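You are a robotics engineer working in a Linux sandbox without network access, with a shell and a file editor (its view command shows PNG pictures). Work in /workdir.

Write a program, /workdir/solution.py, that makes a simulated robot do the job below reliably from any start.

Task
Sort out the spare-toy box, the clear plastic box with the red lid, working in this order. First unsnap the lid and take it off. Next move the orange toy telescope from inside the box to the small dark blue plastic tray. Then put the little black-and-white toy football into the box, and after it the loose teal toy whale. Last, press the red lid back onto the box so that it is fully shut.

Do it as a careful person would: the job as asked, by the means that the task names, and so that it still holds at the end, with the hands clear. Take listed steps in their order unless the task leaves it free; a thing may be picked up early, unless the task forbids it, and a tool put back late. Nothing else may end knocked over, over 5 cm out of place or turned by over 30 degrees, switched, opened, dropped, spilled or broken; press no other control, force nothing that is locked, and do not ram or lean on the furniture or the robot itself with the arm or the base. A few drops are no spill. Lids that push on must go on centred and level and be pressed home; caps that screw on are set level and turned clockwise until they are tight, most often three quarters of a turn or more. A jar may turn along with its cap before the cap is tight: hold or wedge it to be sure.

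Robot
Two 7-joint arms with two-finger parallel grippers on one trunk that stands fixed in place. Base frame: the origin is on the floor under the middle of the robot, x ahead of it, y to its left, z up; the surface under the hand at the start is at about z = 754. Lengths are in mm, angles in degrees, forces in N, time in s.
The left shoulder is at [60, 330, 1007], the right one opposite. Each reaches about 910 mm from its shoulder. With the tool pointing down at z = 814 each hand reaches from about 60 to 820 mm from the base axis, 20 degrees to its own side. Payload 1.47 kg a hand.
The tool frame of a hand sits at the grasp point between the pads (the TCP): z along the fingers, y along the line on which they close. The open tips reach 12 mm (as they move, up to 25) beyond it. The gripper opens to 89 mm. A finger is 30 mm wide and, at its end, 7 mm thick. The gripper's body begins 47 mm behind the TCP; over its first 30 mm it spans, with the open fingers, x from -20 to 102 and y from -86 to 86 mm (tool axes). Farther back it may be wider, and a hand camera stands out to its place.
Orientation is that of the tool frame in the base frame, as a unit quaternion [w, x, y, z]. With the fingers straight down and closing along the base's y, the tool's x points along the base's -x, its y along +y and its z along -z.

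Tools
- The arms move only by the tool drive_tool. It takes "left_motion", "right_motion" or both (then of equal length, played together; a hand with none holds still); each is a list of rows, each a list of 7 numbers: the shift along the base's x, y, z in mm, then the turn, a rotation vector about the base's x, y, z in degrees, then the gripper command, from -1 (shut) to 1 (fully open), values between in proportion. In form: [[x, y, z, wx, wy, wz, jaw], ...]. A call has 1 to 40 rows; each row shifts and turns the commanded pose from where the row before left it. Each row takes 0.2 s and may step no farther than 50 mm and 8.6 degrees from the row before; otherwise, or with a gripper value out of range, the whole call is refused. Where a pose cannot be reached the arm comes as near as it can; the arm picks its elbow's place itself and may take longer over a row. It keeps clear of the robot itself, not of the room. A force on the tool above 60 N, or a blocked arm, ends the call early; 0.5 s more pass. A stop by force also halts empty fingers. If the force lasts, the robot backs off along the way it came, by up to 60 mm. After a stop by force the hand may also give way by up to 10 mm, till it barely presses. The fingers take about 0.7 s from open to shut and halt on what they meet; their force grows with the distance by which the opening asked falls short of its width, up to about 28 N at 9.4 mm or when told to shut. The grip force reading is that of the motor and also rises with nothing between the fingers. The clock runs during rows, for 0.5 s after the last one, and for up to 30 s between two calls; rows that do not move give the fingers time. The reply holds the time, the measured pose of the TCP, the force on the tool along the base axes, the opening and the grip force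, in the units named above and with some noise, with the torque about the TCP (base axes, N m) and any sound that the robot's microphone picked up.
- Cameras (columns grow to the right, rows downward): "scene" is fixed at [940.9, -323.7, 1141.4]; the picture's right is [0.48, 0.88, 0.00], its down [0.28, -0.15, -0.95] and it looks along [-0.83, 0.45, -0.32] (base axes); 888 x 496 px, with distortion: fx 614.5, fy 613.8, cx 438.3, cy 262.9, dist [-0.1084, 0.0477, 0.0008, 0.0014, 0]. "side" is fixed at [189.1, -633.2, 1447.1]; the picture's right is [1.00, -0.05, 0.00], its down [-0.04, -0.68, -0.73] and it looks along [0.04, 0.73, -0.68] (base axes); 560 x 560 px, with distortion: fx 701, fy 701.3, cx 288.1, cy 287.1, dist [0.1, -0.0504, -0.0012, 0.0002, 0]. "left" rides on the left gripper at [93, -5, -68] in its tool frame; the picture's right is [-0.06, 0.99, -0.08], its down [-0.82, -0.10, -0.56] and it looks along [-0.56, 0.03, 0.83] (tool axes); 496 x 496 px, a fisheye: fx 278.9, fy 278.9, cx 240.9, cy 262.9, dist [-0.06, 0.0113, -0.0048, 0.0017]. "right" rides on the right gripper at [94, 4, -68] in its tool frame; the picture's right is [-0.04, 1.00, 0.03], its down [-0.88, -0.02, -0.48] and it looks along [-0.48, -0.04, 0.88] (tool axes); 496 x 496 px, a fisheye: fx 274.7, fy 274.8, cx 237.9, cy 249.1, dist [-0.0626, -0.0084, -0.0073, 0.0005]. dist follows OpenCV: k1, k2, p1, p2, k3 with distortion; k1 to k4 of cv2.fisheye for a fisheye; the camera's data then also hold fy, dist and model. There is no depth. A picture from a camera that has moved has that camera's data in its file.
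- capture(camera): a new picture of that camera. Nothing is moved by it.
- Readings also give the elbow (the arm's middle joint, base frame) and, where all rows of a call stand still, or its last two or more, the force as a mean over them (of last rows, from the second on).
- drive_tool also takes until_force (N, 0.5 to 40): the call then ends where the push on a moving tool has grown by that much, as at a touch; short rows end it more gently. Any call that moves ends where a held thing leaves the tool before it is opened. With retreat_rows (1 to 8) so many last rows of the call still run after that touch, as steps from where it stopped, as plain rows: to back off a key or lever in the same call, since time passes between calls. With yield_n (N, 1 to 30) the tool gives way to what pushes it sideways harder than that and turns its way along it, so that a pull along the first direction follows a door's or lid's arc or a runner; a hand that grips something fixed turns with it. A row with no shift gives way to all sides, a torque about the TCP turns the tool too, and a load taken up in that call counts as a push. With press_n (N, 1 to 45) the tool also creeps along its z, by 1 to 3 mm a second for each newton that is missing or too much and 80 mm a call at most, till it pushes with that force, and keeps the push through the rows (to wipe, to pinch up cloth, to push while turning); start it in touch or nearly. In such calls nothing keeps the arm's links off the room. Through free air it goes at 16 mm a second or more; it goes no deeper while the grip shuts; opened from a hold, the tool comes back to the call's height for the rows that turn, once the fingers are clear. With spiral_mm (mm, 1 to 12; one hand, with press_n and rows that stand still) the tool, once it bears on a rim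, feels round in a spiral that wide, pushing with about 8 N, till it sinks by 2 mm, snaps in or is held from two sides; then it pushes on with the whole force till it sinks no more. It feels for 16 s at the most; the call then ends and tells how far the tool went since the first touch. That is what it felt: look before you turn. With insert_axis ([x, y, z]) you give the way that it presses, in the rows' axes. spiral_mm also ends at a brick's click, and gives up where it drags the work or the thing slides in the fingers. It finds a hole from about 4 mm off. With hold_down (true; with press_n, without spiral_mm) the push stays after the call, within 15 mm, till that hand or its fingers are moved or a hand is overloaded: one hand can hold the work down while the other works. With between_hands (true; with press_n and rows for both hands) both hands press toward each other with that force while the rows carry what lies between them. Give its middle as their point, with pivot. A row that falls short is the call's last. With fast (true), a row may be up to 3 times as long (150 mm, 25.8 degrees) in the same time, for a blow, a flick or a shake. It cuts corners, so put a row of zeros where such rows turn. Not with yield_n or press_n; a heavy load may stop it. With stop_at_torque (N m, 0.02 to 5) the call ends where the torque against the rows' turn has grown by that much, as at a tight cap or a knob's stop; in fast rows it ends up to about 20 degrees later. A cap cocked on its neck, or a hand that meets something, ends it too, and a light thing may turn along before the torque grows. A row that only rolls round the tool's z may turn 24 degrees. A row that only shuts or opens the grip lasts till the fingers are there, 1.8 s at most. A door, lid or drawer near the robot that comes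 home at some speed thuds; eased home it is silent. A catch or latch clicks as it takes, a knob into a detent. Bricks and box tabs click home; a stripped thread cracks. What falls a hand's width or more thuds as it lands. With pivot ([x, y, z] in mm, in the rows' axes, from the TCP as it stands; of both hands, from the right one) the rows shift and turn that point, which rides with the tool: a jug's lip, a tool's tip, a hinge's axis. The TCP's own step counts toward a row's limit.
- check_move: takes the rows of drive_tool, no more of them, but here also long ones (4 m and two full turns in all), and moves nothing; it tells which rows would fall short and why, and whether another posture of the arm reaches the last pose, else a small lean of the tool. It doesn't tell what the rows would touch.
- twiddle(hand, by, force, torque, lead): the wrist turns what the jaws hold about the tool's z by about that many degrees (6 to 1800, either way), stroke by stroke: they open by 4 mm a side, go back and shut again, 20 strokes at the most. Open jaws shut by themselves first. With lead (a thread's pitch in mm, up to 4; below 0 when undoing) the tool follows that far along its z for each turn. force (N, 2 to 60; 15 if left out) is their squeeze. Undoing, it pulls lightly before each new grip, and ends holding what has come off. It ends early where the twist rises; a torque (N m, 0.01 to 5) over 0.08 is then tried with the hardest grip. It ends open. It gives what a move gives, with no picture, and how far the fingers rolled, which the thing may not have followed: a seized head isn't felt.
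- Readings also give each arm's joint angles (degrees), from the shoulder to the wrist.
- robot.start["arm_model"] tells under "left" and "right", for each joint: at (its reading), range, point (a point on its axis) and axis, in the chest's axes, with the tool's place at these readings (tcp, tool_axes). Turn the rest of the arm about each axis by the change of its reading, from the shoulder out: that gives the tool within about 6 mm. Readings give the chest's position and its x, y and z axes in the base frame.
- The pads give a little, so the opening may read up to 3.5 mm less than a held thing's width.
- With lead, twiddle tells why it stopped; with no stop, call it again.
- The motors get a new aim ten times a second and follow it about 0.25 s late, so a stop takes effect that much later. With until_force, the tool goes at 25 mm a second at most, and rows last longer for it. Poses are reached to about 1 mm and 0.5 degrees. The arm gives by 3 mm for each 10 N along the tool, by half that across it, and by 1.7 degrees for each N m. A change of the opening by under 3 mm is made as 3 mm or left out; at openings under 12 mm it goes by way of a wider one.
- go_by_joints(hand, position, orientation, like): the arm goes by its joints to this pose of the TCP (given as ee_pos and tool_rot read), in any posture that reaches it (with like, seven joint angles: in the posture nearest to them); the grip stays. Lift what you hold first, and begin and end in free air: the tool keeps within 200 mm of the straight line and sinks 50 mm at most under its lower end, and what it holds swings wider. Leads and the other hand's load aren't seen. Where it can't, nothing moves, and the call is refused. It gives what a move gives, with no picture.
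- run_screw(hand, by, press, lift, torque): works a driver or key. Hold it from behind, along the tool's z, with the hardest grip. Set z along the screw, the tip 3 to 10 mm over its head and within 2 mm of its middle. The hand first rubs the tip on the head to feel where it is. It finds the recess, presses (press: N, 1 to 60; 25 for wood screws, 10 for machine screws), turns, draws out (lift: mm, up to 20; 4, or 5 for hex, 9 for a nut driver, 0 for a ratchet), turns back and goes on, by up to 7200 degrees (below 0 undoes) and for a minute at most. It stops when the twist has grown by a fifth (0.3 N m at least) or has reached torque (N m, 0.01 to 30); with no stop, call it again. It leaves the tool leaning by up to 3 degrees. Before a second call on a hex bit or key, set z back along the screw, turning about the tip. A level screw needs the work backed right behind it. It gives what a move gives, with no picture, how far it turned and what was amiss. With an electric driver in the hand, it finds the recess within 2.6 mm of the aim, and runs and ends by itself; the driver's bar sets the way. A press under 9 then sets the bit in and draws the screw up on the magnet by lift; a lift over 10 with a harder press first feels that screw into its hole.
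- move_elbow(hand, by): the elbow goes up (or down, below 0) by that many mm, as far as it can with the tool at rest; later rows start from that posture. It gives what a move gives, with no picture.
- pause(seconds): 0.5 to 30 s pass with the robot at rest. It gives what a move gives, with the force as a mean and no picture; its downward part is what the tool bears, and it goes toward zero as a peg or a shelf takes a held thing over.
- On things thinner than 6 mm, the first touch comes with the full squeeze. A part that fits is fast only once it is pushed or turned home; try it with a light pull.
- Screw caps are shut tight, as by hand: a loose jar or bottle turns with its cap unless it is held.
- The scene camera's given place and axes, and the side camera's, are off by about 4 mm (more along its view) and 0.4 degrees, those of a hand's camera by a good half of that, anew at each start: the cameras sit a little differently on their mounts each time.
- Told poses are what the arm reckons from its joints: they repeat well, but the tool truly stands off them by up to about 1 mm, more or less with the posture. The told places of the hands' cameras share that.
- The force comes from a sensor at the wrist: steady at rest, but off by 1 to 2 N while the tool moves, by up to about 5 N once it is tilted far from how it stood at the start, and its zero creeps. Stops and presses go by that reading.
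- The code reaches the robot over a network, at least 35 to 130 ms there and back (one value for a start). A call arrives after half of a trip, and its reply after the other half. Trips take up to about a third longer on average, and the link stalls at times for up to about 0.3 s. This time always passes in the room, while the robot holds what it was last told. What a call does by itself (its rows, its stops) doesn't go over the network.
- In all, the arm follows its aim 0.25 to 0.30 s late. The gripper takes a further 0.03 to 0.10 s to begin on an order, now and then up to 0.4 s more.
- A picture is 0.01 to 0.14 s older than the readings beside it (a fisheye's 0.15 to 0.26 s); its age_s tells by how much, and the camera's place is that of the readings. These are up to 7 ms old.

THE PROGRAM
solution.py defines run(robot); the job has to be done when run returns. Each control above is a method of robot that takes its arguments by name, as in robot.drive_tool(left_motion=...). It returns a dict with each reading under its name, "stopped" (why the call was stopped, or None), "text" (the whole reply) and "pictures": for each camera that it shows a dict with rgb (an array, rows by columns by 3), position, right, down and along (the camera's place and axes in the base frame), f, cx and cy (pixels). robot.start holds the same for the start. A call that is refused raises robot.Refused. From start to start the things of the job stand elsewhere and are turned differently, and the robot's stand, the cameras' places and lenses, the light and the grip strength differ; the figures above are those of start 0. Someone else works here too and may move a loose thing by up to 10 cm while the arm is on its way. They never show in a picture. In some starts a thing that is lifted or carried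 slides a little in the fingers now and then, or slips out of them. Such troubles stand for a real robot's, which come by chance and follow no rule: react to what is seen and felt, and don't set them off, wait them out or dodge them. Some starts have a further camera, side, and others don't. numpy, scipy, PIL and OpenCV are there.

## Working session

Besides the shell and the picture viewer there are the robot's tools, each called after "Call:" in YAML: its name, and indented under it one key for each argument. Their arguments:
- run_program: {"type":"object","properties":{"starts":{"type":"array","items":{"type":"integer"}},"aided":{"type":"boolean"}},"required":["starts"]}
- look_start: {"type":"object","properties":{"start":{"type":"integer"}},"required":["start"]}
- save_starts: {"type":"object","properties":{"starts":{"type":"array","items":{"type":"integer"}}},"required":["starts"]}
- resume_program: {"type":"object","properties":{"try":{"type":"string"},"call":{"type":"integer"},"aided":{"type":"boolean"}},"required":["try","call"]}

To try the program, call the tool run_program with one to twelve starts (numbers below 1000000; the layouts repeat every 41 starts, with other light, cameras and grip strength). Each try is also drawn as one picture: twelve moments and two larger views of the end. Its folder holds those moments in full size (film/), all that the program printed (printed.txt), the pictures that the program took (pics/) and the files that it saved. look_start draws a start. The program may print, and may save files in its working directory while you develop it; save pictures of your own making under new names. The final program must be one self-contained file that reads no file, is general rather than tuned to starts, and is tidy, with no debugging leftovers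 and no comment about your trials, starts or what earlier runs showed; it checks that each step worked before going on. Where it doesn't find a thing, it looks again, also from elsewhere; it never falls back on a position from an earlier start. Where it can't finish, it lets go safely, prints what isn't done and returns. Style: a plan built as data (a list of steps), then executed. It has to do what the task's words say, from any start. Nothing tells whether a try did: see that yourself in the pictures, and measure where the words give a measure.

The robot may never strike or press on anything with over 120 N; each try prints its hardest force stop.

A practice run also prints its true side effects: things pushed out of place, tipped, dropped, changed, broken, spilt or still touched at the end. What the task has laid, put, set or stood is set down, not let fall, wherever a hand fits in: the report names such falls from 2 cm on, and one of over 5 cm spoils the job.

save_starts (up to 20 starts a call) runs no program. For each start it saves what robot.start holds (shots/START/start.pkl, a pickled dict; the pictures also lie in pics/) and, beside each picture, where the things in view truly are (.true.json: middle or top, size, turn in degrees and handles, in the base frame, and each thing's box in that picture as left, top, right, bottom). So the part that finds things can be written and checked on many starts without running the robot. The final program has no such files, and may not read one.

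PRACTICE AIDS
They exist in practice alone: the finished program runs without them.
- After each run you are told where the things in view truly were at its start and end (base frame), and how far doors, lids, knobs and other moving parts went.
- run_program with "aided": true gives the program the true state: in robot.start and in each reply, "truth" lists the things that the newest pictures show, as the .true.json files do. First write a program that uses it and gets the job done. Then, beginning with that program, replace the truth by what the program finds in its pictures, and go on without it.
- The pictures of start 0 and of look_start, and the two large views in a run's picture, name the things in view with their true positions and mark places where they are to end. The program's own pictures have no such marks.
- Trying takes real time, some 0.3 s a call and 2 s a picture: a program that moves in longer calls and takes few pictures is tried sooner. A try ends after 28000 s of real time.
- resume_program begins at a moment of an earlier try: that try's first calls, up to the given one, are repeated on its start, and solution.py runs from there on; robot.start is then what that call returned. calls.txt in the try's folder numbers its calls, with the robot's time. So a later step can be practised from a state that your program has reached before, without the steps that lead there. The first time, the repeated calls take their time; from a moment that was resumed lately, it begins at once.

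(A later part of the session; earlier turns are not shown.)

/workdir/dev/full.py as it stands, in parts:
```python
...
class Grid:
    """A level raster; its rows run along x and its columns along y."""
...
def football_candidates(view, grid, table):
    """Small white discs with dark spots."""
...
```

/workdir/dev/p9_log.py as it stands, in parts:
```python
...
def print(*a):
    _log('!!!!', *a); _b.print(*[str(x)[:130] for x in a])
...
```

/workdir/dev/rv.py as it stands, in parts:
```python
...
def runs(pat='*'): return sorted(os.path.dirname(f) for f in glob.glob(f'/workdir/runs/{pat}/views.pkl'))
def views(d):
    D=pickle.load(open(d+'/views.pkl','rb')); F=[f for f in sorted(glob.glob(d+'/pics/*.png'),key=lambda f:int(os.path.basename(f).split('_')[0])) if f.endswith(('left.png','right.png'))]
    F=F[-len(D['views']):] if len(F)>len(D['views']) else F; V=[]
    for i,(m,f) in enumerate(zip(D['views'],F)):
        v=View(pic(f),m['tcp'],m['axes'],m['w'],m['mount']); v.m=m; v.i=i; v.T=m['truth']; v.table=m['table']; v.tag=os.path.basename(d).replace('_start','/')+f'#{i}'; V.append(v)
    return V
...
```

View /tmp/a.png

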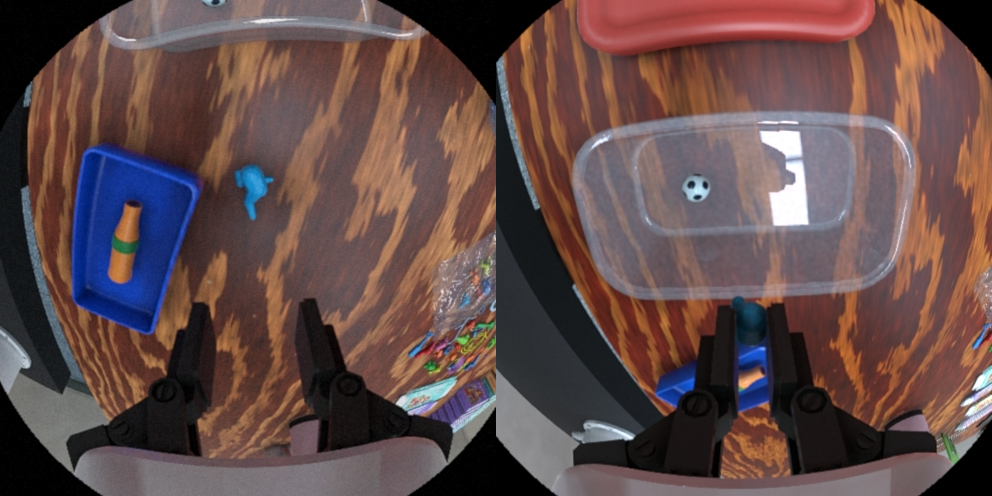

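```bash
cd /workdir/dev && for s in 14 16 24 28; do echo "## $s"; ./lg 019 $s | grep -v 'TRUTH toy\|LOOK' | grep -B6 -A0 '!!!!' | cut -c1-120 | grep -v '!!!!'; done; ./lg 019 14 | grep 'spot lid' | cut -c1-80 | sed -n '3p;7p;10p'; python3 - <<'E'
from rv import *
V=views(runs('019_start15')[0]); W=views(runs('019_start24')[0])
v=V[13]; w=[v for v in W if v.m['who']=='pinch<put_on_lid'][0]
cv2.imwrite('/tmp/a.png',np.hstack([v.rgb[:400],w.rgb[:400]])[...,::-1].astype('uint8'))
print([(t.centre,round(t.score,2)) for t in football_candidates(v,Grid(v.tcp,130,1.),v.table) if t.score>.2])
E
```

```text
## 14
 TRUTH lid [508 168 850] 175 0 [841, 859]
25 58.8 lift_lid<set_lid_aside L [471.7 213.9 854.9] h175 F [0.5 0.2 -0.5] w12.1 
 TRUTH lid [520 303 850] 175 0 [841, 858]
26 60.7 set_lid_aside<let_go L [484 348.5 854.7] h175 F [0.3 -0.1 -0.8] w12.1 
 TRUTH lid [533 277 773] 173 3 [760, 787]
27 62.8 set_lid_aside<let_go L [484.5 348.5 829.1] h175 F [0.4 -0.1 -0.2] w0 LOST r7
--
96 188.9 lift_lid<put_on_lid L [537.3 318.1 854.7] h173 F [0.4 -0.2 -0.5] w12.1 
 TRUTH lid [507 168 847] 175 0 [838, 856]
97 190.5 put_on_lid<shut_box L [510.1 210.4 852.7] h175 F [0.4 -0.2 -0.5] w12.1 
 fit lid [506.6 167 856.4] h-5 tilt[0.1 0] s0.95 ERR [-0.4 -2] 0 moved [0.4 -0.9 -0.2]
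 TRUTH lid [499 163 826] 171 8 [807, 845]
99 192.1 hook_lid<put_on_lid L [507.8 218.7 850.3] h175 F [0.1 0.2 -0.3] w0 LOST r2
--
126 229.9 pinch<put_on_lid L [522.9 345.9 778.7] h175 F [0.4 0.1 1.9] w22.6 
127 230.9 pinch<put_on_lid L [522.2 345.8 778.8] h175 F [0.1 0 2.5] w12.1 
 TRUTH lid [521 325 789] 167 8 [768, 811]
128 233.1 lift_lid<put_on_lid L [522 345.5 854.8] h175 F [0.4 -0.2 -0.6] w7 
 TRUTH lid [521 355 773] 158 3 [760, 787]
129 233.7 put_on_lid<shut_box L [522.2 342.6 854.5] h175 F [0.7 0 -0.4] w0 LOST r1
## 16
91 177 pinch<put_on_lid L [445.5 329.7 790] h176 F [-0.2 -0.3 -0.4] w23 
92 179.7 pinch<put_on_lid L [445.3 329.4 776.6] h176 F [-0.1 -0.2 0.3] w23 TOUCH
93 180.4 pinch<put_on_lid L [445.4 329.4 776.5] h176 F [-0.5 -0.1 2] w23 
94 181.4 pinch<put_on_lid L [445.6 329.3 776.5] h176 F [-2.8 0.4 6.8] w12.2 
 TRUTH lid [434 305 772] 173 3 [759, 786]
95 183.2 lift_lid<put_on_lid L [444.7 329.1 843.1] h176 F [0.2 -0.4 -0.4] w0 LOST r8
## 24
 TRUTH lid [374 324 775] -162 21 [749, 801]
94 190.4 pinch<put_on_lid L [360.5 361.2 769.1] h-162 F [0.1 0.1 5.2] w0 
 TRUTH lid [377 318 764] -161 5 [748, 781]
95 191.8 release<pinch L [361.4 361.2 770.2] h-162 F [0.1 0.3 4.1] w10.9 
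 TRUTH lid [375 318 763] -161 3 [750, 777]
96 193.3 release<pinch L [359.1 361.2 835.2] h-162 F [0.2 0.1 -0.3] w10.9 
## 28
69 139.5 pick<move_toy R [407.8 -267 818.3] h177 F [0.4 -0.1 0] w44.8 
70 145 pick<move_toy R [407.7 -267.5 743.8] h177 F [-0.4 -0.2 0.8] w44.8 TOUCH
71 145.8 pick<move_toy R [407.9 -267.7 744.9] h177 F [-0.2 -0.3 -0.5] w44.8 
72 146.8 pick<move_toy R [407.6 -267.6 745.6] h178 F [0.1 -0.2 0.6] w25.5 
73 148.7 pick<move_toy R [407.7 -267.8 830.7] h178 F [-0.3 -0.5 -0.2] w25.5 
74 149.9 travel<locate R [409.6 -197 830.4] h-159 F [-0.1 -0.3 0] w0 LOST r4
 spot lid [532.8 275.6 780.4] h-6.9 tilt[-0.3 3.6] s1.00 ERR [-0.2 -1.4] 0.1
 spot lid [498.4 162.2 834.2] h-8.9 tilt[5.7 -4.2] s0.99 ERR [-0.6 -0.8] 0.1
 spot lid [520.6 354.2 780.5] h-21.8 tilt[1.1 2.8] s1.00 ERR [-0.4 -0.8] 0.2
[(array([405.3, 177.2, 767.1]), 0.89), (array([439.4, 225.7, 767.1]), 0.92)]
```

View /tmp/a.png

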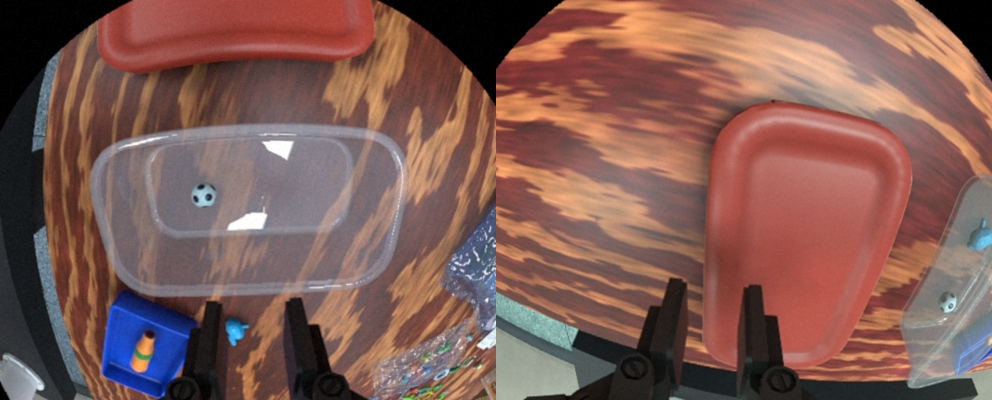

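```bash
cd /workdir/dev && cat p1_head.py p3_arm.py
```

```text
"""Sorts out the spare-toy box: lid off, telescope out, football and whale in, lid on.

The lid is wider than the jaws open, so the left hand pinches its raised rim while the right
hand holds the box by its narrow end. The right hand then moves the toys. Things are found with
the hand cameras, and heights by touch. Lengths are in mm, angles in degrees, forces in N.
"""
import itertools
import re
import time
from dataclasses import dataclass, field, replace
from typing import Callable

import cv2
import numpy as np
from scipy import ndimage
from scipy.optimize import least_squares
from scipy.spatial.transform import Rotation

UP = np.array([0.0, 0.0, 1.0])

MAX_ROWS = 40
PICTURE_AGE = 0.25      # seconds by which a picture may lag behind the hand
FULL_OPENING = 89.0
TIP_REACH = 25.0        # from the TCP to the fingertips where they reach farthest
UPRIGHT_REACH = 700.0   # from the shoulder's axis; farther out the tool has to lean
TABLE_GUESS = 754.0
TRAVEL_HEIGHT = 85.0    # fingertips over the table, clear of the box

LID_SIZE = (170.0, 97.5)
LID_CORNER = 28.0
LID_HEIGHT = 17.0
LID_RECESS = 4.0        # the middle of the lid lies this far under its rim
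LID_RIM = 12.0          # width of the raised rim
LID_TAB = 10.0          # the tab hangs this far under the lid's skirt
BOX_SIZE = (162.0, 89.5)
BOX_CORNER = 25.0
BOX_HEIGHT = 60.5
SHUT_HEIGHT = 68.0      # of the box with its lid on
TRAY_HEIGHT = 24.0
FLOOR_HEIGHT = 4.0      # of the floors of the box and the tray


class Setback(Exception):
    """Something did not go as it should; the step has to be begun anew."""


# ---------------------------------------------------------------------------------- geometry

def direction(angle):
    """The level unit vector with this heading."""
    return np.array([np.cos(np.radians(angle)), np.sin(np.radians(angle)), 0.0])


def heading_of(vector):
    return float(np.degrees(np.arctan2(vector[1], vector[0])))


def wrap(angle, period=360.0):
    return (angle + period / 2) % period - period / 2


def turn(rotation_vector):
    return Rotation.from_rotvec(rotation_vector, degrees=True).as_matrix()


def turn_between(start, end):
    return Rotation.from_matrix(end @ start.T).as_rotvec(degrees=True)


def at_height(point, z):
    return np.array([point[0], point[1], z], float)


def level_distance(a, b):
    return float(np.hypot(a[0] - b[0], a[1] - b[1]))


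def patch(centre, heading, along, across, step=6.0):
    """Points that fill a level rectangle, given by its ranges along and across a heading."""
    a, b = np.meshgrid(*(np.linspace(low, high, int((high - low) / step) + 2)
                         for low, high in (along, across)))
    return centre + np.outer(a, direction(heading)) + np.outer(b, direction(heading + 90))


def rounded_outline(size, corner, step):
    """Points and outward normals round a level rectangle with rounded corners."""
    half = np.array([size[0] / 2 - corner, size[1] / 2 - corner, 0.0])
    hubs = half * np.array([[1, -1, 0], [1, 1, 0], [-1, 1, 0], [-1, -1, 0], [1, -1, 0]])
    bases, normals = [], []
    for side, (start, end) in enumerate(zip(hubs, hubs[1:])):
        for share in np.arange(0, 1, step / np.linalg.norm(end - start)):
            bases.append(start + share * (end - start))
            normals.append(direction(90 * side))
        for angle in np.arange(0, 90, np.degrees(step / corner)):
            bases.append(end)
            normals.append(direction(90 * side + angle))
    return np.array(bases) + corner * np.array(normals), np.array(normals)


@dataclass
class Thing:
    """Where a thing is: the middle of a toy, or of the top of the lid, the box or the tray."""
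    centre: np.ndarray
    heading: float
    size: tuple
    score: float = 1.0
    tilt: np.ndarray = field(default_factory=lambda: np.zeros(3))
    bulk: np.ndarray = field(default_factory=lambda: np.zeros(3))  # from the middle to the grip

    @property
    def axes(self):
        return turn(self.tilt) @ turn(UP * self.heading)

    def point(self, along=0.0, across=0.0, up=0.0):
        return self.centre + self.axes @ (along, across, up)

    def gap(self, points):
        """Level distance of points from the thing's outline, below zero inside it."""
        corner = min(self.size) / 5
        local = np.abs((points - self.centre) @ turn(UP * self.heading))[..., :2]
        beyond = local - np.array(self.size) / 2 + corner
        return (np.linalg.norm(np.maximum(beyond, 0), axis=-1)
                + np.minimum(beyond.max(axis=-1), 0) - corner)


class Grid:
    """A level raster; its rows run along x and its columns along y."""

    def __init__(self, centre, half_size, step):
        half = np.broadcast_to(half_size, 2)
        self.step = step
        self.corner = np.asarray(centre[:2], float) - half
        self.shape = tuple(int(2 * h / step) + 1 for h in half)

    def place(self, cells, z):
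        level = self.corner + np.asarray(cells) * self.step
        return np.concatenate([level, np.full(level.shape[:-1] + (1,), z)], axis=-1)

    def points(self, z):
        return self.place(np.moveaxis(np.indices(self.shape), 0, -1), z)

    def read(self, raster, points):
        cells = (np.atleast_2d(points)[:, :2] - self.corner) / self.step
        return ndimage.map_coordinates(raster, cells.T, order=0)

    def disc(self, diameter):
        cells = int(diameter / self.step) // 2 * 2 + 1
        return cv2.getStructuringElement(cv2.MORPH_ELLIPSE, (cells, cells))


# ----------------------------------------------------------------------------------- cameras

class View:
    """A picture of a hand camera. `mount` is that camera's correction: a shift and a turn."""

    def __init__(self, picture, tcp, tool_axes, opening, mount):
        self.picture, self.tcp, self.tool_axes, self.mount = picture, tcp, tool_axes, mount
        self.rgb = np.asarray(picture["rgb"], np.float32)
        self.usable = self._unobstructed(opening)

    @property
    def origin(self):
        return np.asarray(self.picture["position"]) + self.tool_axes @ self.mount[:3]

    @property
    def axes(self):
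        told = np.column_stack([self.picture[name] for name in ("right", "down", "along")])
        return turn(self.tool_axes @ self.mount[3:]) @ told

    def project(self, points):
        """Columns, rows and angles off the axis (in radians) of points in the base frame."""
        x, y, z = np.moveaxis((points - self.origin) @ self.axes, -1, 0)
        radius = np.maximum(np.hypot(x, y), 1e-9)
        angle = np.minimum(np.arctan2(radius, z), 1.4)
        lens = self.picture
        scale = angle * np.polyval([*lens["dist"][3::-1], 1.0], angle ** 2) / radius
        return lens["f"] * scale * x + lens["cx"], lens["fy"] * scale * y + lens["cy"], angle

    def sample(self, points):
        """The colours at a 2-D array of points, and which of these are in sight."""
        columns, rows, angle = (part.astype(np.float32) for part in self.project(points))
        seen = cv2.remap(self.usable, columns, rows, cv2.INTER_NEAREST) > 0
        return cv2.remap(self.rgb, columns, rows, cv2.INTER_LINEAR), seen & (angle < 1.2)

    def _unobstructed(self, opening):
        """The pixels inside the lens's circle that the hand's own gripper does not cover."""
        mask = np.zeros(self.rgb.shape[:2], np.uint8)
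        lit = cv2.findNonZero((cv2.blur(self.rgb.max(axis=2), (5, 5)) > 25).astype(np.uint8))
        if lit is not None:
            cv2.fillConvexPoly(mask, cv2.convexHull(lit), 1)
        mask = cv2.erode(mask, np.ones((11, 11), np.uint8))
        inner, end = opening / 2 - 2, finger_reach(opening)
        parts = [((-18, 18), (inner, inner + 16), (end - 45, end + 3)),
                 ((-12, 12), (inner, inner + 32), (end - 65, end - 36)),
                 ((-25, 26), (0, 60), (-62, -44)),
                 ((-10, 10), (0, inner + 46), (-62, -40))]
        for part, side in itertools.product(parts, (1, -1)):
            block = np.array(list(itertools.product(*(np.linspace(*span, 5) for span in part))))
            columns, rows, _ = self.project(self.tcp + block * (1, side, 1) @ self.tool_axes.T)
            hull = cv2.convexHull(np.column_stack([columns, rows]).astype(np.int32))
            cv2.fillConvexPoly(mask, hull, 0)
        return mask


def finger_reach(opening):
    """How far the fingertips stand beyond the TCP; they swing on links as the jaws open."""
    link = 55.0
    return TIP_REACH - link + np.sqrt(link ** 2 - (opening / 2 - 10.0) ** 2)


def blur(image, sigma):
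    return cv2.GaussianBlur(np.asarray(image, np.float32), (0, 0), sigma)


def table_grain(view, grid, z):
    """The table's pattern seen from above, and where the view shows the table's colours."""
    colours, seen = view.sample(grid.points(z))
    red, green, blue = np.moveaxis(blur(colours, 1.0), -1, 0)
    reddish = seen & (red > green) & (red > 0.85 * blue)
    level = np.log(red + 10)
    spread = 6.0 / grid.step
    local_mean = blur(level * reddish, spread) / (blur(reddish, spread) + 1e-3)
    return (level - local_mean) * reddish, reddish


def grain_matches(views, grid, z, search):
    """For pairs of views, the rays (in camera axes) that meet at the same spots of the grain."""
    half, margin = int(22 / grid.step), int(search / grid.step)
    edge = half + margin
    grains = [table_grain(view, grid, z) for view in views]
    for first, second in itertools.combinations(range(len(views)), 2):
        (grain, valid), (other_grain, other_valid) = grains[first], grains[second]
        shared = ndimage.minimum_filter(valid & other_valid, 2 * half + 1)
        cells, other_cells = [], []
        for i, j in itertools.product(*(range(edge, n - edge, 2 * half) for n in grid.shape)):
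            if not shared[i, j]:
                continue
            fit = cv2.matchTemplate(other_grain[i - edge:i + edge + 1, j - edge:j + edge + 1],
                                    grain[i - half:i + half + 1, j - half:j + half + 1],
                                    cv2.TM_CCOEFF_NORMED)
            a, b = np.unravel_index(fit.argmax(), fit.shape)
            if fit[a, b] > 0.8 and 0 < min(a, b) and max(a, b) < 2 * margin:
                cells.append((i, j))
                other_cells.append((i + a - margin + peak_offset(fit[a - 1:a + 2, b]),
                                    j + b - margin + peak_offset(fit[a, b - 1:b + 2])))
        if cells:
            yield [(view, (grid.place(spots, z) - view.origin) @ view.axes)
                   for view, spots in ((views[first], cells), (views[second], other_cells))]


def peak_offset(values):
    """Where a parabola through three samples peaks, counted from the middle one."""
    before, middle, after = values
    return 0.5 * (after - before) / np.maximum(2 * middle - before - after, 1e-6)


def calibrate(views, mounts, grid, table, table_doubt):
    """Corrects the camera mounts till all views agree on the grain; gives the table's height."""
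    doubts = np.r_[np.tile([3.0, 3.0, 3.0, 0.3, 0.3, 0.3], len(mounts)), table_doubt]

    def apply(values):
        for mount, part in zip(mounts, values[:-1].reshape(-1, 6)):
            mount[:] = part
        return table + values[-1]

    def on_table(view, rays, z):
        rays, origin = rays @ view.axes.T, view.origin
        return origin[:2] + rays[:, :2] * (z - origin[2]) / rays[:, 2:]

    def misfit(values, matches):
        z = apply(values)
        apart = np.concatenate([(on_table(*a, z) - on_table(*b, z)).ravel() for a, b in matches])
        return np.r_[np.sign(apart) * np.sqrt(np.log1p(apart ** 2)), values / doubts]

    values = np.r_[np.concatenate(mounts), 0.0]
    for search in (30.0, 8.0):
        matches = list(grain_matches(views, grid, apply(values), search))
        if matches:
            values = least_squares(misfit, values, x_scale=doubts, args=(matches,)).x
    return apply(values)


class TableMap:
    """Where the table is bare: wherever two views show the same grain at its height."""

    def __init__(self, views, grid, z):
        self.grid = grid
        bare = np.zeros(grid.shape, bool)
        spread = 8.0 / grid.step
        grains = [table_grain(view, grid, z) for view in views]
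        for (a, a_valid), (b, b_valid) in itertools.combinations(grains, 2):
            power = np.sqrt(blur(a * a, spread) * blur(b * b, spread))
            bare |= a_valid & b_valid & (blur(a * b, spread) > 0.8 * power + 1e-4)
        bare = cv2.morphologyEx(bare.astype(np.uint8), cv2.MORPH_OPEN, grid.disc(30))
        bare = cv2.morphologyEx(bare, cv2.MORPH_CLOSE, grid.disc(40))
        labels, _ = ndimage.label(bare)
        if not labels.any():
            raise Setback("the table is not in sight")
        self.bare = labels == 1 + np.bincount(labels.ravel())[1:].argmax()
        hull = cv2.convexHull(cv2.findNonZero(self.bare.astype(np.uint8)))
        self.extent = cv2.fillConvexPoly(np.zeros_like(bare), hull, 1) > 0
        self.past_edge = np.maximum.accumulate(self.extent, axis=0)

    def exempt(self, thing):
        """Leaves out a thing whose place is kept track of by itself."""
        self.bare |= self.extent & (thing.gap(self.grid.points(0.0)) < 35)

    def bare_share(self, points):
        return self.grid.read(self.bare, points).mean()

    def clutter_share(self, points):
        return (self.grid.read(self.past_edge, points) > self.grid.read(self.bare, points)).mean()


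# -------------------------------------------------------------------------------------- arms

@dataclass
class Pose:
    """A hand's pose: its fingertips, the way its camera looks, and its tilt from upright."""
    tip: np.ndarray
    heading: float
    tilt: np.ndarray = field(default_factory=lambda: np.zeros(3))

    @classmethod
    def of_tool(cls, tcp, axes):
        hinge = np.cross(axes[:, 2], UP)
        sine = np.linalg.norm(hinge)
        tilt = hinge / max(sine, 1e-9) * np.degrees(np.arctan2(sine, -axes[2, 2]))
        return cls(tcp + TIP_REACH * axes[:, 2], heading_of(turn(-tilt) @ -axes[:, 0]), tilt)

    @property
    def axes(self):
        return turn(self.tilt) @ turn(UP * self.heading) @ np.diag([-1.0, 1.0, -1.0])

    @property
    def tcp(self):
        return self.tip - TIP_REACH * self.axes[:, 2]

    def shifted(self, shift):
        return replace(self, tip=self.tip + shift)

    def raised_to(self, z):
        return replace(self, tip=at_height(self.tip, z))

    def toward(self, other, share):
        return Pose(self.tip + share * (other.tip - self.tip),
                    self.heading + share * wrap(other.heading - self.heading),
                    self.tilt + share * (other.tilt - self.tilt))


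class Arm:
    """One arm with its gripper and camera. Both arms share the readings and the sounds heard."""

    def __init__(self, robot, side, readings, sounds):
        self.robot, self.side, self.readings, self.sounds = robot, side, readings, sounds
        self.sign = 1.0 if side == "left" else -1.0
        self.shoulder = np.add(readings["chest position"], readings["arm_model"][side]["point"][0])
        self.mount = np.zeros(6)
        self.aim = self.pose
        self.asked_opening = self.opening

    def reading(self, name):
        return np.asarray(self.readings[f"{self.side}_{name}"], float)

    @property
    def pose(self):
        axes = Rotation.from_quat(np.roll(self.reading("tool_rot"), -1)).as_matrix()
        return Pose.of_tool(self.reading("ee_pos"), axes)

    @property
    def opening(self):
        return float(self.reading("gripper_width"))

    def radius(self, point):
        return level_distance(point, self.shoulder)

    def roll(self, pose):
        """About the last joint's angle at a pose: zero where the camera faces the shoulder."""
        return wrap(pose.heading - heading_of(self.shoulder - pose.tip))

    @property
    def present_roll(self):
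        joint = self.sign * self.reading("joint angles")[-1]
        return joint + wrap(self.roll(self.aim) - joint)

    def over(self, tip, heading):
        """The hand pointing down at a place: upright, or leaning out where that is too far."""
        outward = heading_of(tip - self.shoulder)
        lean = np.clip((self.radius(tip) - UPRIGHT_REACH) / 4, 0, 35)
        return Pose(np.asarray(tip, float), heading, lean * direction(outward - 90))

    def path(self, waypoints, step):
        """One pose for each row on the way through the waypoints, within the wrist's range."""
        path, start, start_roll = [], self.aim, self.present_roll
        for end in waypoints:
            swing = self.roll(end) - start_roll
            shares = np.linspace(0, 1, 21)

            def along(share):
                pose = start.toward(end, share)
                facing = heading_of(self.shoulder - pose.tip)
                return replace(pose, heading=facing + start_roll + share * swing)

            turning = max(np.linalg.norm(turn_between(along(a).axes, along(b).axes)) / (b - a)
                          for a, b in zip(shares, shares[1:]))
            rows = int(max(np.linalg.norm(end.tcp - start.tcp) / step, turning / 8)) + 1
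            path += [along((row + 1) / rows) for row in range(rows)]
            start, start_roll = end, self.roll(end)
        return path

    def drive(self, path, **options):
        """Runs the rows of a path; gives the reason if they were stopped."""
        jaw = float(np.clip(2 * self.asked_opening / FULL_OPENING - 1, -1, 1))
        for first in range(0, len(path), MAX_ROWS):
            part = path[first:first + MAX_ROWS]
            rows = np.array([[*(b.tcp - a.tcp), *turn_between(a.axes, b.axes), jaw]
                             for a, b in zip([self.aim] + part, part)])
            reply = self.robot.drive_tool(**{f"{self.side}_motion": rows.tolist()}, **options)
            self.take_in(reply)
            self.aim = self.pose if reply["stopped"] else self.likely_aim(part[-1])
            if reply["stopped"]:
                return reply["stopped"]
        return None

    def likely_aim(self, asked):
        """The pose that the next rows count from: the one asked for, unless that was too far."""
        if np.linalg.norm(self.pose.tip - asked.tip) < 2.5:
            return asked.toward(self.pose, 0.2)
        return asked if np.linalg.norm(self.reading("contact_force")) > 4 else self.pose

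    def take_in(self, reply):
        self.readings.update(reply)
        for heard in re.findall(r"heard:(.*)", reply["text"]):
            self.sounds.extend(re.findall(r"[a-z]+", heard))

    def move(self, *waypoints, opening=None, step=45.0, **options):
        """Goes through the waypoints, and makes sure that the hand got there."""
        if opening is not None:
            self.asked_opening = opening
        stopped = self.drive(self.path(waypoints, step), **options)
        if stopped:
            raise Setback(f"the {self.side} arm was {stopped}")
        if np.linalg.norm(self.pose.tip - waypoints[-1].tip) > 8:
            raise Setback(f"the {self.side} hand fell short of its aim")

    def feel(self, path, force):
        """Follows a path till the hand meets something; tells whether it did."""
        stopped = self.drive(path, until_force=force)
        if stopped and "force" not in stopped:
            raise Setback(f"the {self.side} arm was {stopped}")
        return bool(stopped)

    def touch_down(self, expected, force=1.5, beyond=7.0):
        """Lowers the hand till it touches; gives how far over the expected height that was.

        An early touch counts only if it is felt twice, since motion disturbs the force reading.
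        """
        start, last = self.aim, np.inf
        while True:
            z = self.aim.tip[2]
            near = min(z - 1.5, expected + 9)
            levels = np.r_[np.arange(z - 3, near, -4.5), np.arange(near, expected - beyond, -1.5)]
            if not self.feel([start.raised_to(level) for level in levels], force):
                raise Setback(f"the {self.side} hand felt nothing under it")
            over = self.pose.tip[2] - expected
            if over < 3 or over > last - 1.5:
                return over
            last = over

    def set_jaws(self, opening):
        self.asked_opening = opening
        self.drive([self.aim])
        return self.opening

    def look(self):
        time.sleep(PICTURE_AGE)
        reply = self.robot.capture(camera=self.side)
        self.take_in(reply)
        return View(reply["pictures"][self.side], self.pose.tcp, self.pose.axes, self.opening,
                    self.mount)
```

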